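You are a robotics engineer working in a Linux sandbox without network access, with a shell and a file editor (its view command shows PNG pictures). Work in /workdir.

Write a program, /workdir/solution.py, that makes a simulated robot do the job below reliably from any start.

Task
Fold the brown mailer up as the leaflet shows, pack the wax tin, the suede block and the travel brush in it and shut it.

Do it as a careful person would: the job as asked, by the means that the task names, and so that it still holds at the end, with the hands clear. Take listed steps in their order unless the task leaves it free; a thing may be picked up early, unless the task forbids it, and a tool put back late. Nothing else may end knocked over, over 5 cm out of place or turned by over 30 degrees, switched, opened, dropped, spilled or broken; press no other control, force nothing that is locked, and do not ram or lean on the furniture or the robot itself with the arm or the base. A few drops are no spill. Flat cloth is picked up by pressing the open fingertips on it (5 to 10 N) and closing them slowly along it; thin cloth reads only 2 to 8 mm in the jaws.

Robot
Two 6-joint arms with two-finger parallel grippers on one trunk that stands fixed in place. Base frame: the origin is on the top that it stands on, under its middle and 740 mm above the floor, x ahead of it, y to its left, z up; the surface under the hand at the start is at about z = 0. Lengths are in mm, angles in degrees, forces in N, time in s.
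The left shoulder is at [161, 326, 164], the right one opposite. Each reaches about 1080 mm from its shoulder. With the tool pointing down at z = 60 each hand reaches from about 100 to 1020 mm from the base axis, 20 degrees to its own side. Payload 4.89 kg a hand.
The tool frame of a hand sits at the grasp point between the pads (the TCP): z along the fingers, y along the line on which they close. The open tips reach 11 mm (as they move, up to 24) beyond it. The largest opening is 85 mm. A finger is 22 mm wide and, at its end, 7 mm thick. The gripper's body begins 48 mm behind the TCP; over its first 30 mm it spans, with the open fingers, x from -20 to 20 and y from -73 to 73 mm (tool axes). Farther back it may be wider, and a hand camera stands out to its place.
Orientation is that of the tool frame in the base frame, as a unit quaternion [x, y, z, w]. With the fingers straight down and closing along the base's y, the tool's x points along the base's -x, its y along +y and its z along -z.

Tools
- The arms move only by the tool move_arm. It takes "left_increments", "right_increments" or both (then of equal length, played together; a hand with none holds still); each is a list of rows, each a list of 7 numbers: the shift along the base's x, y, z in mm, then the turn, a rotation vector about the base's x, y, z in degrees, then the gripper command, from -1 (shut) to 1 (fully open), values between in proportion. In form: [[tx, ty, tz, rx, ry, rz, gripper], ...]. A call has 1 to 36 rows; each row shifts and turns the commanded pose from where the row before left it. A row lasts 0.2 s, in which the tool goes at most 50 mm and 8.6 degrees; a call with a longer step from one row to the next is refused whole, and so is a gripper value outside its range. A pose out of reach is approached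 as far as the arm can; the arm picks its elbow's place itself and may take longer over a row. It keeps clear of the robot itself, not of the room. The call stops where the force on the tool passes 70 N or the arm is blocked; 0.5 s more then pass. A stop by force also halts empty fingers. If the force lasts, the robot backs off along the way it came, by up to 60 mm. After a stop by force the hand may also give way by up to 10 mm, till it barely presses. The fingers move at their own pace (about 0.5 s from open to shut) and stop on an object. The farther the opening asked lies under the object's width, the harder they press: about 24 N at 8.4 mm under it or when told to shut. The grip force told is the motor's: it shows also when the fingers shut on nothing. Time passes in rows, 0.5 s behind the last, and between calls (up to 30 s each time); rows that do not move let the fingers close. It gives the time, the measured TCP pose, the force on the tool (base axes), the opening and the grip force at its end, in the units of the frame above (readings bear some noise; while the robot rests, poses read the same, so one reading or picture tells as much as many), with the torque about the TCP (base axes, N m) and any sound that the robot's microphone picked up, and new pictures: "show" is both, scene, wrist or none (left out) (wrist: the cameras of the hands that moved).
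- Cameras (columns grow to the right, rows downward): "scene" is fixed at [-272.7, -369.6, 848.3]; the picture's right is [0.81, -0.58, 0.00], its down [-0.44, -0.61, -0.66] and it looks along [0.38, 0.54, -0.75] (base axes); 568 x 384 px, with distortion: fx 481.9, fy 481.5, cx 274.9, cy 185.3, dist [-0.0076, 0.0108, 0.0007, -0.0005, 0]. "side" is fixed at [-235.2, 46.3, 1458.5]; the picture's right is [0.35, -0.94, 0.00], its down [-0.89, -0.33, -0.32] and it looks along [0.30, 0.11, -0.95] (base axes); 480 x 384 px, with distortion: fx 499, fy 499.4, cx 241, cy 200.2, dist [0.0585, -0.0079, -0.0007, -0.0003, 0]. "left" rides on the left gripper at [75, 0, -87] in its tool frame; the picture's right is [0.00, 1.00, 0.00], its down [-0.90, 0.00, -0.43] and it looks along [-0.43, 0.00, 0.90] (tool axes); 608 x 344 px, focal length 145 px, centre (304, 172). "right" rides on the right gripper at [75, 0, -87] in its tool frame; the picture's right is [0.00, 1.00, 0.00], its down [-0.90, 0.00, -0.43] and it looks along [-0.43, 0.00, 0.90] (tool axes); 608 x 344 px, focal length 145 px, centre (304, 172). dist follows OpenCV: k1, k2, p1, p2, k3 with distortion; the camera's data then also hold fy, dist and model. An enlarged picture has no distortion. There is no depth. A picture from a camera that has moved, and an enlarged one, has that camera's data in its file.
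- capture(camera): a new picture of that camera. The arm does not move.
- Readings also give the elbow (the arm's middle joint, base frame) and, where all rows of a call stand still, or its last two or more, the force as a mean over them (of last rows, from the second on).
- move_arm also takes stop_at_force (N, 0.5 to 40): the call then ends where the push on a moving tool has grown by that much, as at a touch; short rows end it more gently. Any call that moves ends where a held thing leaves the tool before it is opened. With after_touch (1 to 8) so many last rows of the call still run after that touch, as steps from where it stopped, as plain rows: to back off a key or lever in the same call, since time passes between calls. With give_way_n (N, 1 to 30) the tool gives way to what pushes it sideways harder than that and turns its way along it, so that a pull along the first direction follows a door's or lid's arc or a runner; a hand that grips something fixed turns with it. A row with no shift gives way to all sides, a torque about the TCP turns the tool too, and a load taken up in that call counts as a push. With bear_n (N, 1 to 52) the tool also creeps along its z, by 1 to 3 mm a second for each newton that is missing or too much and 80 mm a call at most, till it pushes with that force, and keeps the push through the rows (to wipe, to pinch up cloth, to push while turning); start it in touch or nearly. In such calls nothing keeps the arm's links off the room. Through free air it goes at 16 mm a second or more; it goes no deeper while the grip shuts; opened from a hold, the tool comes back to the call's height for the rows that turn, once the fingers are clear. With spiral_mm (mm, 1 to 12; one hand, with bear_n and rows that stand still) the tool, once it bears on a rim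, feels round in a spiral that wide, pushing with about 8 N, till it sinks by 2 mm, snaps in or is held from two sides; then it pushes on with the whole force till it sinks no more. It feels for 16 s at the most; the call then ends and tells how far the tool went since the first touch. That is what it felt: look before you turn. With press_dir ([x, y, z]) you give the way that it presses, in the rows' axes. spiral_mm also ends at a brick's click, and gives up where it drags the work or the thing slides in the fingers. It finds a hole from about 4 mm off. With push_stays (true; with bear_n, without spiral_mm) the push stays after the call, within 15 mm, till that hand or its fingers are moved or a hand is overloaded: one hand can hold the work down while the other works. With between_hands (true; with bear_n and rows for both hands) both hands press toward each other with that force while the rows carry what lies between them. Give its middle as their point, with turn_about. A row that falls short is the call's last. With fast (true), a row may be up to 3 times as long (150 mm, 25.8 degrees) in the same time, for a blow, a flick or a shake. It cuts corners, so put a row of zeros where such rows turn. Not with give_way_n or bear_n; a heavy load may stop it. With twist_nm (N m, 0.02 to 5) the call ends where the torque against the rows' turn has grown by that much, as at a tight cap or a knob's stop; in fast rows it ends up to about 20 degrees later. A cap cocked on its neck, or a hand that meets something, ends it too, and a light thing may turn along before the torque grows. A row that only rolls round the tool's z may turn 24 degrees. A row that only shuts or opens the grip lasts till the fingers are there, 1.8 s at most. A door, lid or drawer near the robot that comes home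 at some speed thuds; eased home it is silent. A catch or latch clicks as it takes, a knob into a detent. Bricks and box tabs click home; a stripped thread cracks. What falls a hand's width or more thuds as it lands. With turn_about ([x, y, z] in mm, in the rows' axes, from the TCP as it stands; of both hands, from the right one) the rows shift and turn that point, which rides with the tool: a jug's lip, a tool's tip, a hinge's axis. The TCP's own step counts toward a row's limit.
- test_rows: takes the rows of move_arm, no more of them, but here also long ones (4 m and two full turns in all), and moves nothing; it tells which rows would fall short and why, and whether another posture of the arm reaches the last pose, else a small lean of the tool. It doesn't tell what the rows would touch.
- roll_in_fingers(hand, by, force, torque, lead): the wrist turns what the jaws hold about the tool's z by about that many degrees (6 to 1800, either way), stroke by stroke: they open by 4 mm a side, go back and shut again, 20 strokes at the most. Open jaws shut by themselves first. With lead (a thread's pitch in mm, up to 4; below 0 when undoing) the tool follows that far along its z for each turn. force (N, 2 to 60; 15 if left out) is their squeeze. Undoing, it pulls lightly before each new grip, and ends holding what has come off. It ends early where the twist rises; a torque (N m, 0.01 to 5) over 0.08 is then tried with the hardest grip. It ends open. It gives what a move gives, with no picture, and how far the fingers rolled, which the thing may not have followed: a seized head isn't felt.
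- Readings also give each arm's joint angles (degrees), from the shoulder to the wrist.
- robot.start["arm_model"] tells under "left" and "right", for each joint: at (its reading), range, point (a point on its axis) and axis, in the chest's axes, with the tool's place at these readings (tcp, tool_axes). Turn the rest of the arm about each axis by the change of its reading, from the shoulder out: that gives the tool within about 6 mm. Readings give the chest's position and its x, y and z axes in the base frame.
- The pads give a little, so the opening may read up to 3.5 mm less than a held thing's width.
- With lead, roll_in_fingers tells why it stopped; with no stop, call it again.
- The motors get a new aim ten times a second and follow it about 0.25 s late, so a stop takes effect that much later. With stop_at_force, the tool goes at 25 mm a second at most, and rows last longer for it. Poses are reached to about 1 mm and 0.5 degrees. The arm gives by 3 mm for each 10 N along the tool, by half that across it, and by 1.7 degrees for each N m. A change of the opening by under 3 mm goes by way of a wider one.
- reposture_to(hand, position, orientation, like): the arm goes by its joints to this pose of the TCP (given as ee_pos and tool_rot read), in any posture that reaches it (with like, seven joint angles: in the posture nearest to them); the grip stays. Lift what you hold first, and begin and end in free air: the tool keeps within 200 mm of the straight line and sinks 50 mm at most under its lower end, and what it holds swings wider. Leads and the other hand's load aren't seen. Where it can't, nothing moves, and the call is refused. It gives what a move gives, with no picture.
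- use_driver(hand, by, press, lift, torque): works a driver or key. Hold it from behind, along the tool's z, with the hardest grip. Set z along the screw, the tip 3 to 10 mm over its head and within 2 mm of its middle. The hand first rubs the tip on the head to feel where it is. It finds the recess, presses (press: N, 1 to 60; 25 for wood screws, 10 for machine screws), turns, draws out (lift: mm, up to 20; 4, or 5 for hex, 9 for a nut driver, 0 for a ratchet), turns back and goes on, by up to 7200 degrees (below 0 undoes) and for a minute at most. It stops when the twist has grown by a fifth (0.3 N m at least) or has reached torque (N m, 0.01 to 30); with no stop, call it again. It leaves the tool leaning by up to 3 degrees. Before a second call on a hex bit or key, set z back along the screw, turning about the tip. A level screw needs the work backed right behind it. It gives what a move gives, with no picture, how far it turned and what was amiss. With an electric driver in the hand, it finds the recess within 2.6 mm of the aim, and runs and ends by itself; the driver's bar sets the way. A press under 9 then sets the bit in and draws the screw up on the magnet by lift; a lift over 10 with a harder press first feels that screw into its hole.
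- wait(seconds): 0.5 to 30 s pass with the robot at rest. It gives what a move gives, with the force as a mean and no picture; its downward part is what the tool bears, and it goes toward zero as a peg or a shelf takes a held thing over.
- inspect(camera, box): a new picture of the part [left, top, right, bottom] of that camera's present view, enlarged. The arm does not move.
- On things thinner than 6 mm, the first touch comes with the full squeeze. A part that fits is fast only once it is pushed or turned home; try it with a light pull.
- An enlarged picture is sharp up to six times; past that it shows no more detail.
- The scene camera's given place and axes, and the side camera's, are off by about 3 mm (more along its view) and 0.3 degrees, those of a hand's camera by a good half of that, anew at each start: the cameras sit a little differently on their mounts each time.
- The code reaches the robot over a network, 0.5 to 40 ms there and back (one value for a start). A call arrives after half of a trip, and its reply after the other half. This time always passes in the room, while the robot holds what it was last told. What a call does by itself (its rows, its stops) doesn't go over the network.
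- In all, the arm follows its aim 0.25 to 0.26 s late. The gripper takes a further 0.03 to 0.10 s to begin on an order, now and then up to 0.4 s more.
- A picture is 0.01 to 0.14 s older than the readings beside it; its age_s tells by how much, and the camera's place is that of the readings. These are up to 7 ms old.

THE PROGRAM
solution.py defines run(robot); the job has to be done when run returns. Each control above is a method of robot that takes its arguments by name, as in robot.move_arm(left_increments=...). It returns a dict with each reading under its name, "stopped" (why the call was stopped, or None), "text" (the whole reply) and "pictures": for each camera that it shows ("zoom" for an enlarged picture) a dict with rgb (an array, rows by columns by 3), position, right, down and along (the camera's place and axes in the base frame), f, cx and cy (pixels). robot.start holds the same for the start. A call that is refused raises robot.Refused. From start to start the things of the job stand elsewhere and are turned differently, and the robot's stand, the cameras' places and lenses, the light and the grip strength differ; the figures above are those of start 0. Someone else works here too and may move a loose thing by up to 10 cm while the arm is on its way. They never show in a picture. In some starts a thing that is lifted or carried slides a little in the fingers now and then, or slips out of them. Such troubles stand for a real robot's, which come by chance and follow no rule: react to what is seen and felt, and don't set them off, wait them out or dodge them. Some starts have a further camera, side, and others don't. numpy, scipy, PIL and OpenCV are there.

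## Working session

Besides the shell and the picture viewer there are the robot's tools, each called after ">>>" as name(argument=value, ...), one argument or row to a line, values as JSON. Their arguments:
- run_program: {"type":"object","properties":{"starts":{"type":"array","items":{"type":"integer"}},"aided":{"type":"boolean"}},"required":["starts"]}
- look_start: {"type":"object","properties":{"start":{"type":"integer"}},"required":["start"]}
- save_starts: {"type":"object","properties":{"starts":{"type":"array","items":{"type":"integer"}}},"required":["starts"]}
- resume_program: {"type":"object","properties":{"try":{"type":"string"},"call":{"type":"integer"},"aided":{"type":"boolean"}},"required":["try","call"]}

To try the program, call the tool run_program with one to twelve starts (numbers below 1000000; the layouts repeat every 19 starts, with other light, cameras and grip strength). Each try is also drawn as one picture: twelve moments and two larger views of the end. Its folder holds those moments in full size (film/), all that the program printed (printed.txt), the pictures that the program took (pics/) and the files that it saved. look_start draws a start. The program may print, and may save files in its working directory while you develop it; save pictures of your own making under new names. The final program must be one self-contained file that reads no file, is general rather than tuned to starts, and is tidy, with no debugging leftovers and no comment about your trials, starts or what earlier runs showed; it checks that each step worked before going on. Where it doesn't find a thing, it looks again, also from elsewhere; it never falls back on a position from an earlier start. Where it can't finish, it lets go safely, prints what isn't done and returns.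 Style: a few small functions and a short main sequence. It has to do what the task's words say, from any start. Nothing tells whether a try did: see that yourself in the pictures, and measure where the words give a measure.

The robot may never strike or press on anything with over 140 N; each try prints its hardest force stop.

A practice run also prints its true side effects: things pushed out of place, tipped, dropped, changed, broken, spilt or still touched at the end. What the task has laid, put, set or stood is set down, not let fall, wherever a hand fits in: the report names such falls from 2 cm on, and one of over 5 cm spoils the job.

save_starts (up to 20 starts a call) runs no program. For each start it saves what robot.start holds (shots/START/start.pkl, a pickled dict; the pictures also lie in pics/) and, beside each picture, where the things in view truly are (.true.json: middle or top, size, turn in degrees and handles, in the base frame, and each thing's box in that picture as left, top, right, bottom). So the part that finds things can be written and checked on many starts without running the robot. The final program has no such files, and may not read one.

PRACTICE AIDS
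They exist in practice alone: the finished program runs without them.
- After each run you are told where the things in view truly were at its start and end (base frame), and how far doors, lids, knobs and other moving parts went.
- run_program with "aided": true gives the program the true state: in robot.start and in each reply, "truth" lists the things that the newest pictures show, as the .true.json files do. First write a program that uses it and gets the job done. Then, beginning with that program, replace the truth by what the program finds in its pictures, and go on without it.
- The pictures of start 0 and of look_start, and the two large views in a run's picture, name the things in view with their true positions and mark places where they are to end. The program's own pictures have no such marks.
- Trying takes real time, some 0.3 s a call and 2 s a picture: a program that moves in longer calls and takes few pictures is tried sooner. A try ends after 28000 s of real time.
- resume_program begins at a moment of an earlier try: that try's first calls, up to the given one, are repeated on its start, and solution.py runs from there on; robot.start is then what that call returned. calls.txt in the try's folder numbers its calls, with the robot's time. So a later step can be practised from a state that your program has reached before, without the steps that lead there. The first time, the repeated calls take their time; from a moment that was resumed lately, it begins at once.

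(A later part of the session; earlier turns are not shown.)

```bash
cd /workdir; cat src/a_motion.py src/b_room.py
```

```text
import re
import numpy as np
import cv2
from collections import namedtuple
from contextlib import suppress
from scipy.spatial.transform import Rotation

HANDS = {-1: "left", 1: "right"}
PAN_X, PAN_Y, ROOM_WALL = 60.0, 420.0, 700.0
CARD = 1.5


class Failed(Exception):
    """A step that could not be done."""


def vec(*values):
    return np.array(values, float)


def unit(degrees):
    return vec(np.cos(np.radians(degrees)), np.sin(np.radians(degrees)))


def wrap(degrees, period=360):
    return (degrees + period / 2) % period - period / 2


def spin(x=0.0, y=0.0, z=0.0):
    return Rotation.from_rotvec(np.radians([x, y, z]))


def tip_reach(opening):
    """How far the fingertips stand beyond the tool's centre point."""
    return np.sqrt(57.5 ** 2 - (opening / 2 - 5.5) ** 2) - 33.1


def down(camera, lean_x=0.0, lean_y=0.0):
    """Fingers down, the camera toward that bearing, the wrist leaning toward +x and +y."""
    return spin(y=lean_x) * spin(x=-lean_y) * spin(z=camera) * spin(x=180)


def bearing(v):
    return np.degrees(np.arctan2(v[1], v[0]))


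def pan_axis(hand):
    return vec(PAN_X, -hand * PAN_Y)


def stretch(hand, wrist):
    """The bearing in which that arm stretches to have its wrist there. The hand's camera cannot swing through it."""
    reach = wrist[:2] - pan_axis(hand)
    return bearing(reach) - hand * np.degrees(np.arcsin(min(1, 133.3 / np.linalg.norm(reach))))


# A waypoint: the point between the fingertips, the tool's turn, the opening, and mm per row to get there.
Way = namedtuple("Way", "tip turn opening pace", defaults=(None, None, 45.0))


def along(way, distance, **changes):
    """The waypoint moved along its own fingers."""
    return way._replace(tip=way.tip + way.turn.apply([0, 0, distance]), **changes)


def above(way, height, **changes):
    return way._replace(tip=way.tip + [0, 0, height], **changes)


class Arms:
    """Moves the hands (-1 left, 1 right) along waypoints given in a frame on the table."""

    def __init__(self, robot):
        self.robot, self.reading = robot, robot.start
        self.origin, self.axes, self.standing = vec(0, 0, 0), spin(), []
        self.opening = {h: float(np.clip(self.read(h, "opening"), 0, 85)) for h in HANDS}
        self.aim = {h: self.measured(h) for h in HANDS}

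    def read(self, hand, name):
        return np.array(self.reading[f"{HANDS[hand]}_{name}"], float)

    def measured(self, hand):
        return self.read(hand, "ee_pos"), Rotation.from_quat(self.read(hand, "tool_rot"))

    def set_frame(self, x, y, yaw):
        self.origin, self.axes = vec(x, y, self.origin[2]), spin(z=yaw)

    def force(self, hand):
        return self.axes.inv().apply(self.read(hand, "ft_force"))

    def heard(self, sound):
        return sound in self.reading["text"]

    def stretch_way(self, hand):
        """The level direction in which that arm stretches out."""
        return self.axes.inv().apply([*unit(stretch(hand, self.aim[hand][0])), 0])[:2]

    def to_base(self, way):
        return way._replace(tip=self.origin + self.axes.apply(way.tip), turn=self.axes * way.turn)

    def from_base(self, way):
        return way._replace(tip=self.axes.inv().apply(way.tip - self.origin), turn=self.axes.inv() * way.turn)

    def local(self, pose, opening):
        tip = pose[0] + pose[1].apply([0, 0, tip_reach(opening)])
        return self.from_base(Way(tip, pose[1], opening))

    def at(self, hand):
        return self.local(self.aim[hand], self.opening[hand])

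    def felt(self, hand):
        return self.local(self.measured(hand), float(np.clip(self.read(hand, "opening"), 0, 85)))

    def trust_reading(self, *hands):
        """In free air, count from where the hand really is, which cancels the arm's sag."""
        for hand in hands:
            self.aim[hand] = self.measured(hand)

    def poses(self, hand, ways):
        """One tool pose and opening for each row along the waypoints."""
        here, out = self.at(hand), []
        for way in ways:
            if way.tip is None and way.opening is not None:
                way = along(here, tip_reach(way.opening) - tip_reach(here.opening), opening=way.opening)
            way = Way(*(old if new is None else new for old, new in zip(here, way)))
            shift, turn = np.subtract(way.tip, here.tip), (way.turn * here.turn.inv()).as_rotvec()
            sweep = np.degrees(np.linalg.norm(turn))
            count = max(np.linalg.norm(shift) / way.pace, sweep / min(8.0, way.pace), 1.0)
            for part in np.linspace(0, 1, int(np.ceil(count - 1e-6)) + 1)[1:]:
                opening = here.opening + part * (way.opening - here.opening)
                tip, tool, *_ = eased(hand, self.to_base(Way(here.tip + part * shift, Rotation.from_rotvec(part * turn) * here.turn)))
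                out.append((tip - tool.apply([0, 0, tip_reach(opening)]), tool, opening))
            here = way
        return out

    def move(self, paths, **options):
        """Plays each hand's waypoints together. Where something slips from the fingers it goes on; the caller checks its grip."""
        plans = {h: self.poses(h, ways) for h, ways in paths.items()}
        resting = {h: [(*self.aim[h], self.opening[h])] for h in HANDS if h not in plans}
        first, length, stops = 0, max(map(len, plans.values())), 0
        while first < length:
            steps = range(first, min(first + 36, length))
            rows = {f"{HANDS[h]}_increments": [self.row(h, *plan[min(i, len(plan) - 1)]) for i in steps] for h, plan in plans.items()}
            self.reading = self.robot.move_arm(**rows, **options)
            stop = self.reading["stopped"] or "out of reach" * ("out of reach" in self.reading["text"])
            if not stop:
                first += 36
                continue
            stops, row = stops + 1, re.search(r"row (\d+)", stop)
            first += int(row.group(1)) - 1 if row else 0
            self.opening.update({h: plan[min(first, len(plan) - 1)][2] for h, plan in plans.items()})
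            self.trust_reading(*HANDS)
            if "stop_at_force" in options:
                return
            if stops > 3 or "left the tool" not in stop:
                raise Failed(stop)
            plans.update(resting)

    def row(self, hand, place, tool, opening):
        """The next row for move_arm, shortened to what a row may do."""
        shift, turn = place - self.aim[hand][0], np.degrees((tool * self.aim[hand][1].inv()).as_rotvec())
        part = min(1.0, 49.9 / (np.linalg.norm(shift) + 1e-9), 8.55 / (np.linalg.norm(turn) + 1e-9))
        self.aim[hand], self.opening[hand] = (self.aim[hand][0] + part * shift, spin(*part * turn) * self.aim[hand][1]), opening
        return [float(v) for v in (*part * shift, *part * turn, np.clip(opening / 42.5 - 1, -1, 1))]

    def go(self, hand, *ways, **options):
        return self.move({hand: ways}, **options)


def pause(seconds):
    return [Way(None)] * round(seconds / 0.2)


def rise(arms, height, *hands):
    """Lifts the hands straight up, if they are lower than that."""
    arms.move({h: [Way(vec(*arms.at(h).tip[:2], max(height, arms.at(h).tip[2])))] for h in hands})


def let_go(arms):
    """Sets down or frees whatever the hands hold, and lifts them off the work."""
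    for hand in HANDS:
        width = float(arms.read(hand, "opening"))
        with suppress(Failed):
            if width > 1 and arms.read(hand, "finger_force") > 2:
                if width > 18:
                    arms.go(hand, Way(arms.at(hand).tip * [1, 1, 0], pace=5), stop_at_force=5)
                arms.go(hand, Way(None, opening=min(85, width + 18)), *pause(0.4))
            if arms.at(hand).tip[2] < 100:
                arms.go(hand, along(arms.at(hand), -45, pace=15))
    for hand in HANDS:
        with suppress(Failed):
            rise(arms, 130, hand)


def balls(*rods):
    """Rows of x, y, z and radius that fill these rods, each given by its ends and radius."""
    return np.vstack([np.linspace([*a, r], [*b, r], 2 + int(np.linalg.norm(np.subtract(a, b)) / 30)) for a, b, r in rods])


def gap(these, those):
    return (np.linalg.norm(these[:, None, :3] - those[None, :, :3], axis=2) - these[:, 3:] - those[:, 3]).min()


MAST = balls(((0, 0, 0), (0, 0, 30), 48), ((-60, 0, 75), (35, 0, 75), 25), ((10, 0, 80), (-110, 0, 850), 20))


def arm_shape(hand, way):
    """Balls for the arm's base and upper arm, its forearm and its hand, and the degrees that its joints have left."""
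    mirror = vec(1, hand, 1, 1)
    tip, (camera, jaws, fingers) = way.tip * mirror[:3], way.turn.apply(np.eye(3)) * mirror[:3]
    wrist, shoulder = tip - 266 * fingers, vec(*pan_axis(1), 163)
    ahead, side = vec(*unit(stretch(1, wrist)), 0), vec(*unit(stretch(1, wrist) + 90), 0)
    outer = np.cross(fingers, side) / np.linalg.norm(np.cross(fingers, side))
    knee = wrist - 100 * outer - 127 * side
    span = vec((knee - shoulder) @ ahead, knee[2] - 163)
    length = np.clip(np.linalg.norm(span), 40, 816)
    lift = unit(bearing(span) + np.degrees(np.arccos((425 ** 2 + length ** 2 - 392 ** 2) / (850 * length))))
    elbow = shoulder + 425 * (lift[0] * ahead + [0, 0, lift[1]])
    near = balls((shoulder - [0, 0, 143], shoulder, 62), (shoulder + 58 * side, shoulder + 158 * side, 60), (shoulder + 138 * side, elbow + 138 * side, 50))
    middle = balls((elbow + 20 * side, elbow + 150 * side, 57), (elbow + 7 * side, knee, 38))
    far = balls((knee - 20 * side, knee + 110 * side, 41), (wrist - 110 * outer, wrist - 10 * outer, 41), (wrist - 22 * fingers, tip - 114 * fingers, 41),
                (tip - 134 * fingers + 40 * camera, tip - 123 * fingers + 81 * camera, 24), (tip - 90 * fingers - 55 * jaws, tip - 90 * fingers + 55 * jaws, 20))
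    twist = abs(bearing([-camera @ outer, camera @ np.cross(fingers, outer)]))
    return near * mirror, middle * mirror, far * mirror, min(175 - twist, (length - 118) / 2, (810 - length) / 2)


def room(hand, way, obstacles):
    """About how many millimetres the arm has to spare at a waypoint in the base frame."""
    near, middle, far, joints = arm_shape(hand, way)
    whole = np.vstack([near, middle, far])
    return min(2 * joints, gap(near, far) - 45, gap(whole, MAST), gap(whole, obstacles),
               (far[:, 2] - far[:, 3]).min() + 10, ROOM_WALL - 10 - (far[:, 0] + far[:, 3]).max())


def roomiest(options, room_of, enough):
    """The first option that has room enough, else the one with the most."""
    tried = []
    for option in options:
        tried.append((room_of(option), option))
        if tried[-1][0] >= enough:
            break
    return max(tried, key=lambda pair: pair[0])[1]


def eased(hand, way):
    """The waypoint in the base frame, its wrist leaning outward a little if the arm would otherwise meet its own shoulder."""
    def spare(way):
        near, _, far, _ = arm_shape(hand, way)
        if (far[:, 0] + far[:, 3]).max() > ROOM_WALL:
            raise Failed("the arm would meet the wall")
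        return gap(near, far) - 45

    axis = unit(bearing((way.tip - way.turn.apply([0, 0, 266]))[:2] - pan_axis(hand)) + 90)
    return roomiest((way._replace(turn=spin(*lean * axis) * way.turn) for lean in range(13)), spare, 2)


def polar_path(hand, here, goal, height, wider):
    """Waypoints in the base frame, at one height, round the arm's own base and the way that the wrist can turn."""
    def polar(way):
        fingers, reach = way.turn.apply([0, 0, 1]), way.tip[:2] - pan_axis(hand)
        lean = vec(fingers[1], -fingers[0], 0) * np.degrees(np.arccos(min(1, -fingers[2]))) / (np.hypot(*fingers[:2]) + 1e-9)
        twist = bearing((spin(*-lean) * way.turn).apply([1, 0, 0])) - stretch(hand, way.tip - 266 * fingers)
        return vec(np.linalg.norm(reach), (hand * bearing(reach) + 120) % 360 - 120, twist % 360, *lean)

    start, end, ways = polar(here), polar(goal), []
    steps = int(np.abs((end - start) / [45, 2600 / max(start[0], end[0]), 7.5, 7.5, 7.5, 7.5]).max()) + 1
    for part in np.linspace(0, 1, steps + 1)[1:]:
        radius, angle, twist, *lean = start + part * (end - start)
        tip = vec(*pan_axis(hand) + (radius + wider * np.sin(np.pi * part)) * unit(hand * angle), height)
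        ways.append(Way(tip, spin(*lean) * down(twist + stretch(hand, tip + spin(*lean).apply([0, 0, 266]))), goal.opening))
    return ways


def route(arms, hand, goal, height, things=()):
    """Waypoints to the goal at that height, or higher or wider where the other arm, the leaflet or those things are in the way."""
    def room_on(ways):
        return min(gap(np.array([(*way.tip, 40) for way in ways]), obstacles), *(room(hand, way, obstacles) for way in ways))

    here, obstacles = arms.at(hand), np.vstack([*arm_shape(-hand, arms.to_base(arms.at(-hand)))[:3], *arms.standing, *things])
    path = roomiest((polar_path(hand, arms.to_base(here), arms.to_base(goal), height + higher, wider)
                     for higher in (0, 50, 110, 180) for wider in (0, 50, -50, 100, -100)), room_on, 10)
    return [Way(vec(*here.tip[:2], max(path[0].tip[2], here.tip[2]))), *map(arms.from_base, path), goal]


def stand_by(arms, hand):
    goal = arms.from_base(Way(vec(340, -hand * 250, 280), down(180), 0))
    if np.linalg.norm(goal.tip - arms.at(hand).tip) > 20:
        arms.go(hand, *route(arms, hand, goal, 280))
```

```bash
cd /workdir; cat src/b_see.py src/b_spot.py src/b_track.py
```

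```text
def both_halves(*outline):
    return [*outline, *((-x, y) for x, y in outline[::-1])]


def blank_panels():
    """Each panel's parent, a point and the direction of its crease, and its outline on the flat blank."""
    ear = [(83.5, 51.5), (125, 51.5), (128.5, 55), (128.5, 93), (103, 107.5), (83.5, 109)]
    wing = [(77.5, 112.5), (90, 116), (100, 121), (110, 128), (120, 138), (131.5, 152), (131.5, 181.5), (77.5, 200)]
    corner = [vec(52, 239.5) + 22 * unit(a) for a in range(0, 91, 15)]
    notch = [vec(0, -110) + 10.5 * unit(a) for a in (0, 30, 60)]
    panels = {"floor": (None, (0, 0), (1, 0), both_halves((85.8, -48.7), (85.8, 48.7))),
              "front": ("floor", (0, -48.7), (-1, 0), both_halves((83.5, -48.7), (83.5, -110), *notch, (0, -99.5))),
              "back": ("floor", (0, 48.7), (1, 0), both_halves((83.5, 48.7), (83.5, 110.4))),
              "lid": ("back", (0, 110.4), (1, 0), both_halves((77.5, 110.4), (77.5, 205.3))),
              "tuck": ("lid", (0, 205.3), (1, 0), both_halves((74, 205.3), *corner))}
    for hand, side in HANDS.items():
        for name, parent, outline in (("front ear", "front", np.multiply(ear, (1, -1))), ("back ear", "back", ear), ("wing", "lid", wing),
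                                      ("wall", "floor", [(85.8, -49), (147.8, -49), (147.8, 49), (85.8, 49)]),
                                      ("rim", f"{side} wall", [(147.8, -47), (152.3, -47), (152.3, 47), (147.8, 47)]),
                                      ("inner", f"{side} rim", [(152.3, -46.5), (213.3, -43.3), (213.3, 43.3), (152.3, 46.5)])):
            panels[f"{side} {name}"] = (parent, (hand * outline[0][0], 0), (0, -hand), np.multiply(outline, (hand, 1)))
    return panels


PANELS = blank_panels()
CREASES = list(PANELS)[1:]


def edge_pairs(outline):
    """Points every few millimetres round an outline, each followed by one a little farther on."""
    points = []
    for a, b in zip(np.array(outline), np.roll(outline, -1, 0)):
        count = int(np.linalg.norm(b - a) / 6)
        points += [a + (b - a) * (k + 0.5 + step) / count for k in range(count) for step in (0, 0.1)]
    return points


CORNERS = [np.array([(*p, 0, 1) for p in panel[3]]) for panel in PANELS.values()]
EDGES = [np.array([(*p, 0, 1) for p in edge_pairs(panel[3])]) for panel in PANELS.values()]


def folded(shape, points):
    """Each panel's points in the base frame, for a shape that gives x, y, yaw and the creases' angles."""
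    frames = {}
    for name, (parent, point, axis, _) in PANELS.items():
        frame = np.eye(4)
        if parent:
            frame[:3, :3] = cv2.Rodrigues(np.radians(shape[name]) * vec(*axis, 0))[0]
            frame[:3, 3] = vec(*point, 0) - frame[:3, :2] @ point
        else:
            frame[:3, :3], frame[:3, 3] = cv2.Rodrigues(np.radians([0, 0, shape["yaw"]]))[0], (shape["x"], shape["y"], CARD / 2)
        frames[name] = frames.get(parent, np.eye(4)) @ frame
    return [p @ frame[:3].T for p, frame in zip(points, frames.values())]


def flat(x, y, yaw):
    return {"x": x, "y": y, "yaw": yaw, **dict.fromkeys(CREASES, 0.0)}


def camera_axes(picture):
    return np.array([picture["right"], picture["down"], picture["along"]])


def in_view(picture, points):
    return (points - picture["position"]) @ camera_axes(picture).T


def pixels(picture, seen):
    return seen[..., :2] / np.maximum(seen[..., 2:], 1) * picture["f"] + (picture["cx"] - 0.5, picture["cy"] - 0.5)


def sample(image, where):
    return cv2.remap(image, where.astype(np.float32), None, cv2.INTER_LINEAR, borderValue=0)


def ramp(values, low, high):
    return np.clip((values - low) / (high - low), 0, 1).astype(np.float32)


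# Edges of the open gripper in its own camera's view, in the tool frame: two ends, and a step toward the background.
GRIPPER_EDGES = (((-10.4, 42.6, 5), (-10.4, 42.6, -25), (0, -0.9, 0)), ((11.6, 43.6, 8.1), (11.6, 48, 8.1), (0, 0, 0.9)),
                 ((12.6, 8, -49.4), (12.6, 12, -49.4), (0, 0, 0.45)))


def mount_error(picture, place, turn):
    """How far a hand's camera sits off its given place, along its own axes, from where it sees the dark gripper."""
    errors = np.mgrid[-4:4:25j, -4:4:25j, -7:7:43j].reshape(3, -1).T
    green, contrast = cv2.GaussianBlur(picture["rgb"][..., 1].astype(np.float32), (0, 0), 0.8), 0
    for side in (-1, 1):
        points = np.vstack([(np.linspace(a, b, 5) + np.multiply(step, side)) * (1, y, 1) for a, b, step in GRIPPER_EDGES for y in (-1, 1)])
        contrast += side * sample(green, pixels(picture, in_view(picture, place + turn.apply(points)) - errors[:, None])).sum(axis=1)
    return errors[np.argmax(contrast - (errors ** 2).sum(axis=1))]


def tinted(picture):
    """Adds colour maps to a picture. They rest on ratios of the channels, which shade hardly changes."""
    r, g, b = 100 * np.log(cv2.GaussianBlur(picture["rgb"].astype(np.float32), (0, 0), 0.8) + 8).transpose(2, 0, 1)
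    warm, yellow = r - g, g - b
    brown = np.clip((yellow + 0.5 * warm - 24) / 12, -1, 1)
    card = brown * np.where(brown > 0, ramp(yellow, 14, 24), np.maximum(ramp(-warm, 2, 8) * ramp(g, 350, 390), ramp(g, 460, 485)))
    green = -warm * ramp(yellow + 0.4 * warm, -2, 4) * ramp(g, 385, 400)
    return {**picture, "card": card, "table": ramp(green / np.median(np.append(green[green > 6], 20)), 0.3, 0.5), "red": ramp(warm - yellow, 8, 35),
            "blue": ramp(-yellow, 15, 40), "orange": ramp(warm + yellow + (r - 480) / 5, 35, 95), "light": r / 100}


def silhouette(picture, outlines):
    mask = np.zeros(picture["rgb"].shape[:2], np.uint8)
    for outline in outlines:
        seen, kept = in_view(picture, outline), []
        for a, b in zip(seen, np.roll(seen, -1, 0)):
            kept += [a] * int(a[2] > 8) + [a + (b - a) * (8 - a[2]) / (b[2] - a[2] + 1e-9)] * int((a[2] > 8) != (b[2] > 8))
        if kept:
            cv2.fillPoly(mask, [np.int32(8 * pixels(picture, np.array(kept)))], 1, shift=3)
    return mask


def agreement(shape, pictures):
    """Card pixels under a shape speak for it. Others speak more strongly against it, as other things are brown too."""
    outlines = folded(shape, CORNERS)
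    covered = np.concatenate([p["card"][silhouette(p, outlines) > 0] for p in pictures])
    return float(np.minimum(covered, 3 * covered).sum())


def edge_errors(picture, shape, points, reach):
    """How many mm the card's outline lies off the model's, at the points where that shows; and how each change moves them."""
    seen, mask = in_view(picture, points), silhouette(picture, folded(shape, CORNERS))
    place, scale = pixels(picture, seen[:, ::2]), seen[0, ::2, 2] / picture["f"]
    normal = (pixels(picture, seen[0, 1::2]) - place[0]) @ [[0, 1], [-1, 0]]
    normal /= np.linalg.norm(normal, axis=1, keepdims=True) + 1e-9
    inside = sample(mask, place[0, :, None] + normal[:, None] * vec(-2.5, 2.5)[:, None]).astype(int) @ (1, -1)
    normal *= inside[:, None]
    steps = np.arange(-reach - 4, reach + 5)
    profile = sample(picture["card"], place[0, :, None] + normal[:, None] * steps[:, None])
    smooth = cv2.blur(profile, (3, 1))
    clear = np.minimum(smooth[:, 1:-7], -smooth[:, 7:-1])
    best = np.argmax(clear - 0.3 * (steps[4:-4] / reach) ** 2, axis=1)
    window = np.take_along_axis(profile, best[:, None] + np.arange(9), axis=1)
    offset = best - reach - 4.5 + ramp(window, -0.3, 0.3).sum(axis=1)
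    good = (clear.max(axis=1) > 0.4) & (seen[0, ::2, 2] > 25)
    moves = np.einsum("pni,ni->np", place[1:] - place[0], normal)
    return (offset * scale - CARD / 2)[good], (moves * scale[:, None])[good]


def fitted(guess, doubts, pictures):
    """The shape near the guess whose outline best meets the pictures; doubts tells what may be off, and how far."""
    shape, spread = dict(guess), vec(*doubts.values())
    for reach, near in ((30, 12), (20, 8), (14, 5), (10, 3), (8, 2), (6, 1.5), (6, 1.5)):
        points = np.array([np.vstack(folded(s, EDGES)) for s in (shape, *({**shape, k: shape[k] + 0.1} for k in doubts))])
        errors, moves = map(np.concatenate, zip(*(edge_errors(p, shape, points, reach) for p in pictures)))
        moves, strayed, step = 10 * moves, vec(*(shape[k] - guess[k] for k in doubts)), np.zeros(len(doubts))
        for _ in range(4):
            weighted = moves.T / (1 + ((errors - moves @ step) / near) ** 2) ** 2 / (2 * near) ** 2
            step = np.linalg.solve(weighted @ moves + np.diag(spread ** -2), weighted @ errors - strayed / spread ** 2)
        shape.update({k: shape[k] + change for k, change in zip(doubts, step)})
    return shape, errors


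def bent_onto(shape, before, angles, pictures):
    """Bends creases that were to get these angles till the shape covers the card best; the angles have the benefit of the doubt."""
    def score(shape):
        sunk = -np.vstack(folded(shape, CORNERS))[:, 2].min()
        overbent = sum(max(0, shape[k] - max(0, before[k], angles[k]) - 8) for k in angles)
        return agreement(shape, pictures) - 3 * sum(abs(shape[k] - angles[k]) for k in angles) - 100 * (max(0, sunk - 5) + overbent)

    def bent(shape, crease, by, undone):
        return {**shape, crease: shape[crease] + by, **{k: shape[k] - by * undone for k in angles if PANELS[k][0] == crease}}

    shape = max(({**shape, **{k: before[k] + part * (angles[k] - before[k]) for k in angles}} for part in np.linspace(1, 0, 5)), key=score)
    for k, angle in angles.items():
        shape = max(({**shape, k: value} for value in {shape[k], *np.linspace(before[k], angle, 5), 0, angle / 3, -angle / 2}), key=score)
    for step in (16, 8, 8, 4):
        for k in angles:
            carries = any(PANELS[other][0] == k for other in angles)
            shape = max([shape, *(bent(shape, k, by, undone) for by in (-step, step) for undone in {0, carries})], key=score)
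    return shape


def shifted_onto(shape, pictures):
    """Slides and turns a shape till it covers the card in the pictures best."""
    for step in (40, 40, 25, 25, 15, 15, 8, 8, 4):
        for key, size in (("x", step), ("y", step), ("yaw", step / 4)):
            shape = max(({**shape, key: shape[key] + way * size} for way in (0, -1, 1)), key=lambda s: agreement(s, pictures))
    return shape


def oblong(length, width, middle=0.0):
    return np.array(both_halves((length / 2, -width / 2), (length / 2, width / 2))) + (middle, 0)


def disc(radius):
    return np.array([radius * unit(a) for a in range(0, 360, 15)])


# A mark on an item: its colour map, its outlines on the top, how far it runs down the sides,
# the contrast that other things reach too, and by how much the mark usually exceeds that.
Mark = namedtuple("Mark", "colour outlines depth stray usual")
# An item, with its place in the box, whether it lies across the box there, and the lean of the hand that packs it.
Item = namedtuple("Item", "size outline marks place across lean")
BLOCK_ENDS = [oblong(13, 27, x) for x in (-22.5, 22.5)]
ITEMS = {
    "wax tin": Item((52, 52, 17), disc(26), [Mark("red", [disc(26)], 8, 0, 0.25), Mark("light", [disc(20)], 0, 0, 0.6)], (19, -14), False, 0),
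    "suede block": Item((58, 27, 16), oblong(58, 27), [Mark("blue", [oblong(32, 27)], 16, 0, 0.4), Mark("light", BLOCK_ENDS, 0, 0, 0.3)], (16, 29), False, -10),
    "travel brush": Item((80, 28, 22), oblong(80, 28), [Mark("orange", [oblong(80, 28)], 14, 0.18, 0.45)], (-33, 1.5), True, 0),
}


class Area:
    """A rectangle of the table, cut into square cells."""

    def __init__(self, low, high, cell):
        self.cell = cell
        self.xy = np.dstack(np.meshgrid(np.arange(low[0], high[0], cell), np.arange(low[1], high[1], cell)))

    def seen(self, picture, colour, z):
        """One of a picture's colour maps as it would look from straight above, for things at that height."""
        return sample(picture[colour], pixels(picture, in_view(picture, np.insert(self.xy, 2, z, axis=2))))

    def distance(self, point):
        return np.linalg.norm(self.xy - point[:2], axis=2)

    def clearance(self, mask):
        """Each cell's distance to the nearest marked one."""
        return np.minimum(cv2.distanceTransform(np.uint8(mask == 0), cv2.DIST_L2, 5), 1000) * self.cell

    def marked(self, outlines):
        mask = np.zeros(self.xy.shape[:2], np.uint8)
        for outline in outlines:
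            cv2.fillPoly(mask, [np.int32(8 * (outline[:, :2] - self.xy[0, 0]) / self.cell)], 1, shift=3)
        return mask


def placed(outline, x, y, yaw):
    return outline[:, :2] @ [unit(yaw), unit(yaw + 90)] + (x, y)


def stencil(outlines, cell, beside=(), spared=()):
    """A filter for the contrast of outlines with their surroundings. What is beside them counts as part, unless it is spared."""
    half = cell * np.ceil((np.abs(np.vstack([*outlines, *beside, *spared])).max() + 12) / cell)
    square = Area((-half, -half), (half + cell / 2,) * 2, cell)
    inside = square.marked(outlines) | square.marked(beside) & ~square.marked(spared)
    around = (square.clearance(inside) <= 5 + cell) & (inside == 0)
    return np.float32(inside / inside.sum() - around / around.sum())


def best_match(area, yaws, score):
    """The highest of score(yaw) over the area, and its x, y and yaw."""
    peaks = [(cv2.minMaxLoc(score(yaw)), yaw) for yaw in yaws]
    (_, value, _, (column, row)), yaw = max(peaks, key=lambda peak: peak[0][1])
    return value, vec(*area.xy[row, column], yaw)


def spot_blank(pictures):
    area, outlines = Area((-250, -600), (650, 600), 5), folded(flat(0, 0, 0), CORNERS)
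    card = sum(area.seen(p, "card", CARD) for p in pictures) / len(pictures)
    return best_match(area, range(0, 360, 4), lambda yaw: cv2.filter2D(card, -1, stencil([placed(o, 0, 0, yaw) for o in outlines], area.cell)))


def spot_item(item, pictures, area, allowed, yaws, near=None):
    """How clearly the pictures show that item in an area, and where. Told a place near it, it also reckons with its sides."""
    top, eye = item.size[2], pictures[0]["position"]

    def contrast(seen, yaw, outlines, depth):
        outlines = [placed(o, 0, 0, yaw) for o in outlines]
        sides = [] if near is None else [o + (eye[:2] - near[:2] - o) * d / (eye[2] - top + d) for o in outlines for d in np.linspace(0, depth, 6)]
        return cv2.filter2D(seen, -1, stencil(outlines, area.cell, sides, [placed(item.outline, 0, 0, yaw)]))

    def score(yaw):
        marks = [(contrast(seen, yaw, outlines, depth) - stray) / usual for seen, (_, outlines, depth, stray, usual) in zip(maps, item.marks)]
        return np.maximum(marks, 0).prod(axis=0) ** (1 / len(marks)) * allowed

    maps = [sum(area.seen(p, mark.colour, top) for p in pictures) / len(pictures) for mark in item.marks]
    return best_match(area, [0] if item.size[0] == item.size[1] else yaws, score)


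class Table(Area):
    """A map of the table top: how far it reaches, where it is bare, and what stands on it."""

    def __init__(self, pictures, shape):
        super().__init__((-200, -800), (760, 800), 5)
        seen = np.max([self.seen(p, "table", 0) for p in pictures], axis=0) > 0.5
        seen = (self.clearance(self.clearance(~seen) > 15) <= 15) | self.marked(folded(shape, CORNERS))
        columns, rows = (np.flatnonzero(counts > 0.3 * counts.max()) for counts in (seen.sum(axis=0), seen.sum(axis=1)))
        self.top = np.zeros(seen.shape, bool)
        self.top[rows[0]:rows[-1], columns[0]:columns[-1]] = True
        self.edge = self.xy[0, columns[-1], 0]
        self.bare = self.top & (self.clearance(self.clearance(seen) > 35) > 55)
        covered = self.top & (seen == 0) & (self.xy[..., 0] > 280)
        _, patches, sizes, _ = cv2.connectedComponentsWithStats(np.uint8(covered))
        self.tall = self.clearance(self.clearance(covered & (sizes[patches, 4] > 1000)) > 50) > 50
        rim = self.xy[self.tall & (self.clearance(~self.tall) < 40)][::60]
        self.standing = [(*xy, z, 15) for xy in rim for z in (20, 75, 130, 185, 240)]


# Places from which the hands look over the table: ahead, aside, up, and the wrist's lean.
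VIEWS = (((270, 150, 300, 25), (360, 330, 310, 35)), ((340, 110, 330, 38), (400, 430, 330, 15)), ((320, 160, 215, 0),))
SWAYING = {"front": 2, "back": 3, "lid": 4, "tuck": 4, **{f"{side} {part}": 4 for side in HANDS.values() for part in ("front ear", "back ear", "wing")}}


class Eyes:
    """Keeps track of the table, the mailer and the items with the cameras on the hands."""

    def __init__(self, arms):
        self.arms, self.items, self.shunned = arms, {}, []
        self.mount = {h: mount_error(arms.reading["pictures"][name], *arms.measured(h)) for h, name in HANDS.items()}
        self.shape = self.table = None

    def picture(self, hand):
        picture = self.arms.robot.capture(camera=HANDS[hand])["pictures"][HANDS[hand]]
        return tinted({**picture, "position": picture["position"] + self.mount[hand] @ camera_axes(picture)})

    def overview(self, views):
        pictures, arms = [], self.arms
        for x, y, z, lean in views:
            arms.move({h: route(arms, h, arms.from_base(Way(vec(x, -h * y, z), down(180, lean), 0)), 330) for h in HANDS})
            pictures += [self.picture(h) for h in HANDS]
        return pictures

    def survey(self):
        """Finds the flat blank, maps the table and finds the items."""
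        pictures = []
        for views in VIEWS:
            pictures += self.overview(views)
            score, pose = spot_blank(pictures)
            if score > 0.6:
                self.shape = flat(*pose)
                self.follow(pictures=pictures)
                self.table = Table(pictures, self.shape)
                self.arms.standing = self.table.standing
                for name in ITEMS:
                    self.search(name, pictures)
                return
        raise Failed("the mailer is not to be seen")

    def pose(self):
        return vec(self.shape["x"], self.shape["y"], wrap(self.shape["yaw"]))

    def follow(self, angles=(), pictures=None):
        """Measures the mailer afresh, after a step that was to bring creases to these angles; the hands' frame goes with it."""
        pictures, angles = pictures or [self.picture(h) for h in HANDS], dict(angles)
        doubts = {"x": 6, "y": 6, "yaw": 3, **{k: v for k, v in SWAYING.items() if abs(self.shape[k]) > 5}, **dict.fromkeys(angles, 6)}
        shape = bent_onto(self.shape, self.shape, angles, pictures)
        moved = shifted_onto(shape, pictures)
        if agreement(moved, pictures) > 1.1 * agreement(shape, pictures):
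            shape = shifted_onto(bent_onto(moved, self.shape, angles, pictures), pictures)
        shape, errors = fitted(shape, doubts, pictures)
        if (np.abs(errors) < 2.5).sum() > max(20, len(errors) / 2):
            self.shape.update({k: shape[k] for k in ("x", "y", "yaw", *angles)})
        self.arms.set_frame(*self.pose())
        return self.shape

    def apart(self, name, area, distance=24):
        """The cells of an area that lie so far from the other items."""
        return np.all([area.distance(pose) > distance for other, pose in self.items.items() if other != name], axis=0)

    def search(self, name, pictures=None):
        """Looks for an item all over the table, from other places too if need be."""
        allowed = self.table.top & ~self.table.tall & self.apart(name, self.table)
        for views in VIEWS * 2:
            score, pose = spot_item(ITEMS[name], pictures or self.overview(views), self.table, allowed, range(0, 180, 10))
            if score > 0.15:
                self.items[name] = pose
                return
            pictures = None
        raise Failed(f"the {name} is not to be seen")

    def close_look(self, name, picture, near, reach):
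        """The exact pose of an item that lies within that reach of a place, or None."""
        wide = Area(near[:2] - reach - 60, near[:2] + reach + 60, 2.5)
        likely = self.apart(name, wide) * (wide.distance(near) < reach) * (1 - wide.distance(near) / 400)
        pose = spot_item(ITEMS[name], [picture], wide, likely, range(0, 180, 10), near)[1]
        narrow = Area(pose[:2] - 70, pose[:2] + 70, 1)
        score, pose = spot_item(ITEMS[name], [picture], narrow, narrow.distance(pose) < 14, pose[2] + np.arange(-12, 13, 1.5), pose)
        return pose if score > 0.4 else None

    def relocate(self, name, picture, near):
        """Notes where an item lies now. Tells whether the picture showed it close by; else it is sought all over the table."""
        pose = self.close_look(name, picture, near, 130)
        if pose is None:
            self.search(name)
        else:
            self.items[name] = pose
        return pose is not None

    def obstacles(self, name=None):
        """Balls for what stands on the table, places where an arm got stuck, the mailer's raised panels and the other items."""
        found = [*self.table.standing, *self.shunned, *((*p, 3) for p in np.vstack(folded(self.shape, EDGES))[::4] if p[2] > 8)]
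        for other, pose in self.items.items():
            length, width, _ = ITEMS[other].size
            if other != name:
                found += [(*(pose[:2] + part * (length - width) * unit(pose[2])), 10, width / 2) for part in (-0.5, 0, 0.5)]
        return np.array(found)
```

```bash
cd /workdir; cat src/c_fold.py
```

```text
HINGE_X, HINGE_Y, WALL, LID, RIM_X = 83.3, 48.7, 61.7, 94.9, 83.5
FINGER = 11.0
TIP_CORNERS = [(x, y, 0) for x in (-FINGER, FINGER) for y in (-7, 7)]

# A flap that is lifted off the table: its crease's name, a point on that crease, the way to its edge and how far that is.
Flap = namedtuple("Flap", "crease hinge out length")
TUCK_FLAP = Flap("tuck", vec(30, HINGE_Y + WALL + LID), vec(0, 1), 56.2)
FRONT_FLAP = Flap("front", vec(-30, -HINGE_Y), vec(0, -1), 61.3)


def outward(hand):
    return 90 - 90 * hand


def lookout(hand):
    """From here that hand's camera sees the whole mailer."""
    return Way(vec(160 * hand, 80, 215), down(-90), 0)


def lowest(turn):
    """How far a corner of the shut fingertips lies under their middle."""
    return -min(turn.apply(TIP_CORNERS)[:, 2])


def bearing_on(point, turn):
    """The waypoint at which the shut fingertips touch that point with their lowest corner or edge."""
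    corners = turn.apply(TIP_CORNERS)
    return Way(point - corners[corners[:, 2] < 0.3 - lowest(turn)].mean(axis=0), turn, 0)


def press(arms, hand, xy, turn, newtons=32.0):
    """Pins the card under the shut fingertips."""
    level = CARD + lowest(turn)
    arms.go(hand, Way(vec(*xy, level + 4), turn, 0))
    arms.trust_reading(hand)
    arms.go(hand, Way(vec(*xy, level - 1), turn, pace=2.5), Way(vec(*xy, level - newtons / 3), pace=5))
    bear(arms, hand, newtons)


def bear(arms, hand, newtons):
    """Brings a pressing hand to that force."""
    for _ in range(3):
        missing = newtons - arms.force(hand)[2]
        if abs(missing) < 5:
            return
        arms.go(hand, above(arms.at(hand), -missing / 3, pace=4))


def swing(flap, radius, angles, back, up, pace):
    """Fingertip waypoints round a crease that lies on the table."""
    return [Way(vec(*(flap.hinge + flap.out * (radius * unit(a)[0] + back)), up + radius * unit(a)[1]), pace=pace) for a in angles]


def beside(flap, height, turn=None, pace=45):
    return Way(vec(*(flap.hinge + flap.out * (flap.length + FINGER + 5)), height), turn, 0, pace)


def catch_edge(arms, hand, flap, turn, deeper):
    """Pushes the fingers' side against a flat flap's edge, and swings it up."""
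    level, hold, out = lowest(turn), arms.force(-hand)[2], vec(*flap.out, 0)
    # Friction digs the tips in when they slide away from the shoulder, and lifts them the other way.
    away, across = vec(*arms.stretch_way(hand), 0), vec(out[1], -out[0], 0)
    low = level - 1.2 - 2 * out @ away - deeper
    start = beside(flap, low).tip + across * np.sign(across @ away) * np.clip(4 - 12 * out @ away, 0, 10)
    arms.go(hand, Way(vec(*start[:2], level + 4), turn, pace=25))
    arms.trust_reading(hand)
    arms.go(hand, Way(start, turn, pace=2))
    arms.go(hand, Way(beside(flap, low).tip - (9 + deeper) * out, pace=3))
    edge = (arms.felt(hand).tip[:2] - flap.hinge) @ flap.out - flap.length
    bear(arms, -hand, hold)
    arms.go(hand, *swing(flap, flap.length - 4, (0, 3, 7, 12), edge, low + 0.6, 4), *pause(0.4),
            *swing(flap, flap.length - 3.5, range(18, 61, 7), edge, level - 0.8, 8))


def lift_flap(arms, eyes, hand, flap, turn):
    """While the other hand pins the card, creases a flap until its edge stays off the table."""
    depths = [0, 0.6, 0, 1.2, 1.8]
    arms.go(hand, beside(flap, 0.75 * flap.length, turn))
    while eyes.follow({flap.crease: max(24, eyes.shape[flap.crease])})[flap.crease] < 12:
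        if not depths:
            raise Failed(f"the {flap.crease} flap would not lift")
        catch_edge(arms, hand, flap, turn, depths.pop(0))
        arms.go(hand, beside(flap, 0.75 * flap.length, turn))
    arms.trust_reading(hand)


def get_under(flap):
    """Waypoints that take the fingertips under a creased flap and begin to raise it."""
    return [beside(flap, 3, pace=25), *swing(flap, flap.length, range(18, 44, 5), FINGER - 2.5, 3 - flap.length * unit(18)[1], 8)]


def pinch(flap, angle, **rest):
    """The grip on a flap that stands at that angle."""
    tip = vec(*(flap.hinge + flap.out * 28 * unit(angle)[0]), CARD / 2 + 28 * unit(angle)[1])
    return Way(tip, spin(z=bearing(flap.out) - 90) * down(0, 0, 90 - angle), **rest)


def on_flap(flap, out, z, turn=None, pace=45):
    return Way(vec(*(flap.hinge + out * flap.out), z), turn, pace=pace)


def plan_grab(arms, flap, obstacles):
    """The right hand's turn for lifting a flap, and a pose for the left one that pins the card behind it."""
    turns = [down(bearing(flap.out), -lean * flap.out[1]) for lean in (0, 6, 12)]
    turn = roomiest(turns, lambda turn: min(room(1, arms.to_base(way), obstacles) for way in (beside(flap, 3, turn), on_flap(flap, 6, 25, turn))), 10)
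    right = [part for way in (beside(flap, 60, turn), on_flap(flap, 6, 25, turn), pinch(flap, 58)) for part in arm_shape(1, arms.to_base(way))[:3]]
    leans = sorted(((x, y) for x in range(-24, 25, 12) for y in range(-24, 25, 12)), key=np.linalg.norm)
    pins = (bearing_on(on_flap(flap, -behind, CARD).tip + (aside, 0, 0), down(camera, *lean))
            for aside in (-10, 25, -35) for lean in leans for behind in (66, 78) for camera in range(0, 360, 45))
    obstacles = np.vstack([obstacles, *right])
    return turn, roomiest(pins, lambda way: room(-1, arms.to_base(way), obstacles), 16)


def check_pinch(arms):
    if not 1 < arms.read(1, "opening") < 4:
        raise Failed("the flap is not in the jaws")


def close_on(arms, grip):
    arms.trust_reading(1)
    arms.go(1, grip._replace(pace=15), Way(None, opening=0), *pause(0.4))
    check_pinch(arms)


def grab_flap(arms, eyes, flap):
    """The left hand pins the blank while the right one bends a flap up and pinches it."""
    planned, (turn, pin), grip = eyes.pose(), plan_grab(arms, flap, eyes.obstacles()), pinch(flap, 58, opening=34)
    stand_by(arms, 1)
    arms.go(-1, *route(arms, -1, above(pin, 45), 100))
    arms.go(1, *route(arms, 1, beside(flap, 60, turn), 90))
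    eyes.follow()
    if np.abs(wrap(eyes.pose() - planned)).max() > 15:
        raise Failed("the blank has been moved")
    press(arms, -1, pin.tip[:2], pin.turn)
    lift_flap(arms, eyes, 1, flap, turn)
    arms.go(1, *get_under(flap), on_flap(flap, 6, 25, pace=10), *pause(0.4), on_flap(flap, 57, 35, pace=25), on_flap(flap, 65, 70), along(grip, -42))
    close_on(arms, grip)
    eyes.shape[flap.crease] = 58
    arms.go(-1, above(pin, 40))
    stand_by(arms, -1)


def chain(wall, lid, hand_angle, slack):
    """The pinch on the tuck flap that gives the back wall and the lid's crease these angles."""
    y, z = vec(HINGE_Y, 0) + WALL * unit(wall) + (LID + slack) * unit(wall + lid)
    return above(pinch(TUCK_FLAP._replace(hinge=vec(TUCK_FLAP.hinge[0], y)), hand_angle, pace=22), z)


def chain_angles(shape):
    return shape["back"], shape["lid"], np.clip(shape["back"] + shape["lid"] + shape["tuck"], 58, 110), 0


def grab_raised_tuck(arms, eyes):
    """Pinches the tuck flap where a creased back wall holds it up."""
    stand_by(arms, -1)
    arms.go(1, *route(arms, 1, along(chain(*chain_angles(eyes.shape)), -55, opening=70), 260))
    eyes.follow({k: eyes.shape[k] for k in ("back", "lid", "tuck")})
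    close_on(arms, chain(*chain_angles(eyes.shape))._replace(opening=70))


def fold_back_wall(arms, eyes):
    """Leads the pinched tuck flap so that the back wall is creased well past square and the lid stays leaning back."""
    legs = (([(25, 0, 65, 4), (60, 0, 85, 5), (100, 0, 115, 5.5)], 0.4), ([(60, 0, 78, 3), (20, 0, 56, 2)], 0.4),
            ([(55, -50, 58, 0), (110, -70, 75, 0), (153, -80, 90, 0)], 7), ([(90, -40, 90, 0)], 0.4))
    fetch_blank(arms, eyes)
    turn, last = down(-90, -17, -15), chain_angles(eyes.shape)
    arms.go(-1, *route(arms, -1, Way(vec(0, -24, 50), turn, 0), 200))
    eyes.follow()
    press(arms, -1, (0, -24), turn, 38)
    for leg, seconds in legs:
        check_pinch(arms)
        arms.go(1, *(chain(*angles) for a, b in zip([last, *leg], leg) for angles in np.linspace(a, b, 5)[1:]), *pause(seconds))
        last = leg[-1]
    arms.go(1, Way(None, opening=40), along(arms.at(1), -45, opening=40))
    arms.go(-1, Way(vec(0, -24, 20)))


def fold_front_wall(arms, eyes):
    flap, pushed = (FRONT_FLAP._replace(hinge=vec(x, -HINGE_Y)) for x in (54, 66))
    arms.go(-1, Way(vec(-30, 20, min(85, arms.at(-1).tip[2]))))
    press(arms, -1, (-30, 28), down(-90, -18, -3), 38)
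    arms.go(1, Way(vec(120, 0, 190), None, 0), Way(vec(60, -110, 90), down(-90)))
    lift_flap(arms, eyes, 1, flap, down(-90))
    arms.go(1, *get_under(flap), *swing(pushed, 45, range(45, 136, 15), FINGER, CARD, 12))
    arms.trust_reading(1)
    arms.go(1, *swing(pushed, 45, (143, 151), FINGER, CARD, 12), *pause(7), *swing(pushed, 45, (120, 90, 70), 16, 5, 25), Way(vec(66, -95, 90)))
    arms.go(-1, Way(vec(-45, 15, 85)))


def hold_floor(arms, hand):
    """Pins the floor on that hand's side, from above the walls, unless it does so already."""
    if arms.force(hand)[2] < 15 or np.linalg.norm(arms.at(hand).tip[:2] - (42 * hand, 0)) > 12:
        turn = down(outward(hand), 14 * hand)
        rise(arms, 85, *HANDS)
        arms.go(hand, Way(vec(60 * hand, 0, 85), turn, 0))
        press(arms, hand, (42 * hand, 0), turn, 25)


def sweep_ear(arms, hand, end):
    """Sweeps a front (-1) or back (1) ear nearly flat onto its wall, so that it springs back to square."""
    def way(out, into, z, lean_out, lean_y, swivel=0, pace=14):
        turn = down(-90 + hand * swivel, hand * lean_out, lean_y)
        return Way(vec(hand * (HINGE_X + out), end * (HINGE_Y - into), z), turn, 0, pace)

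    if end > 0:
        start = [way(66, 10, 85, 6, 0, 90, 45), way(66, -34, 14, 14, 8, 90, 30), way(33, -33, 12, 32, 10, 90, 25)]
        sweep = [way(30, 14, 12, 26, 10, 90), way(16, 29, 33, 16, 0, 45)]
    else:
        start = [way(66, -10, 85, 0, -6, 0, 45), way(64, -41, 12, 0, -6, 0, 30), way(32, -40, 10, 0, -10, 0, 25)]
        sweep = [way(29, 11, 10, 9, -11, 20), way(15, 29, 33, 12, 4)]
    sweep += [way(-8, 32, 33, 10, 2 - 8 * end), way(-19, 26, 27, 5, -16 * end)]
    hold_floor(arms, -hand)
    arms.go(hand, *start)
    arms.trust_reading(hand)
    arms.go(hand, *sweep, way(-26, 21, 12, 4, -16 * end, 0, 8), way(-27, 16, 12, 4, -16 * end, 0, 4), *pause(2.4),
            *sweep[:1:-1], way(16, 30, 33, 12, 4), way(30, 36, 85, 8, 0, 0, 45))


def fold_ears(arms, eyes, hand):
    """Sweeps in the ears on that hand's side, and then pins the floor there, from where its camera sees them."""
    for end, wall, leaning in ((-1, "front", 78), (1, "back", 69)):
        ear = f"{HANDS[hand]} {wall} ear"
        if eyes.shape[ear] < 70:
            sweep_ear(arms, hand, end)
            eyes.shape[ear] = 90
            eyes.follow({wall: leaning})
    hold_floor(arms, hand)


def right_walls(arms, eyes):
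    """Nudges both long walls upright again, or their ears would stand too high for the side walls."""
    front = lambda y, z, pace=45: Way(vec(58, y, z), down(-90), 0, pace)
    back = lambda y, z, pace=45: Way(vec(30, y, z), down(0, 8, 8), 0, pace)
    hold_floor(arms, -1)
    arms.go(1, front(-20, 85), front(-88, 85), front(-88, 42), front(-58, 42, 10), *pause(1), front(-80, 42), front(-80, 90))
    arms.go(1, Way(vec(110, -30, 140)), Way(vec(120, 100, 200), down(0, 8, 8)), back(215, 200), back(215, 105), back(165, 112, 20),
            back(105, 145, 15), *pause(2.4), back(190, 125, 25), back(195, 215), Way(vec(130, 120, 215)), lookout(1))


def side_angles(hand):
    return {f"{HANDS[hand]} {part}": angle for part, angle in (("wall", 90), ("rim", 85), ("inner", 94))}


def lift_side(arms, eyes, hand):
    """Creases the inner wall up off the table, while the other hand pins the outer one."""
    turn, over = down(outward(hand), 0, 12), down(outward(-hand), -14 * hand, -4)
    rise(arms, 85, *HANDS)
    arms.move({hand: [Way(vec(230 * hand, 22, 85), turn, 0)], -hand: [*pause(0.6), Way(vec(122 * hand, -8, 85), over, 0)]})
    press(arms, -hand, (122 * hand, -8), over)
    lift_flap(arms, eyes, hand, Flap(f"{HANDS[hand]} inner", vec(150 * hand, 22), vec(hand, 0), 63.3), turn)


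def push_till_click(arms, hand, way, depths):
    for depth in depths:
        arms.go(hand, above(way, -depth, pace=3))
        if arms.heard("click") or arms.force(hand)[2] > 54:
            break
    return arms.heard("click")


def roll_side(arms, hand):
    """Raises a side wall, rolls its inner wall over and down, and presses it with the palm. Tells whether the tabs clicked."""
    def fork(x, z, lean, opening, y, tilt=12, pace=15):
        middle = vec(x, z) + opening / 2 * unit(-lean)
        return Way(vec(hand * middle[0], y, middle[1]), down(-90, hand * lean, tilt), opening, pace)

    path = ((212, 8, 12, 0, 28), (175, 38, 18, 0, 20), (135, 66, 26, 0, 10), (100, 84, 34, 50, 0, 14), (72, 84, 40, 50, 0, 14),
            (50, 76, 40, 50, 0, 14), (46, 63, 25, 46, 0), (53, 38, 10, 35, 10, 0), (60, 30, 2, 30, 22, -22), (81, 24, 0, 4.5, 29, -39))
    arms.go(hand, fork(232, 85, 12, 0, 28, pace=45))
    hold_floor(arms, -hand)
    arms.go(hand, fork(232, 45, 12, 0, 28, pace=45), fork(228, 6, 12, 0, 28, pace=25))
    arms.go(hand, *(fork(*p) for p in path))
    astride = fork(81, 11, 0, 4.5, 29, -39, 5)
    arms.go(hand, astride)
    clicked = arms.heard("click") or push_till_click(arms, hand, astride, (5, 8, 10.5, 13, 15.5, 18))
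    arms.go(hand, fork(81, 18, 0, 4.5, 29, -39), fork(74, 27, 0, 20, 29, -36), fork(74, 85, 0, 20, 0, 0, 45), Way(vec(130 * hand, 0, 130)))
    return clicked


def press_tabs(arms, hand):
    """Presses on the inner wall's top edge with the shut fingertips."""
    rise(arms, 85, -hand)
    arms.go(-hand, Way(vec(-150 * hand, 0, 130)))
    for y in (0, -20, 20):
        touch = Way(vec(hand * (RIM_X - 3), y, WALL + 2), down(-90, -10 * hand), 0)
        arms.go(hand, above(touch, 25), above(touch, 6, pace=10))
        clicked = push_till_click(arms, hand, touch, np.arange(3, 22, 3))
        arms.go(hand, above(touch, 25, pace=10))
        if clicked:
            return
    raise Failed("a side wall's tabs did not click home")


def fold_side(arms, eyes, hand):
    wall, _, inner = side_angles(hand)
    if eyes.shape[wall] < 15 and eyes.shape[inner] < 15:
        lift_side(arms, eyes, hand)
    if not roll_side(arms, hand) and eyes.follow(side_angles(hand))[wall] > 80:
        press_tabs(arms, hand)
```

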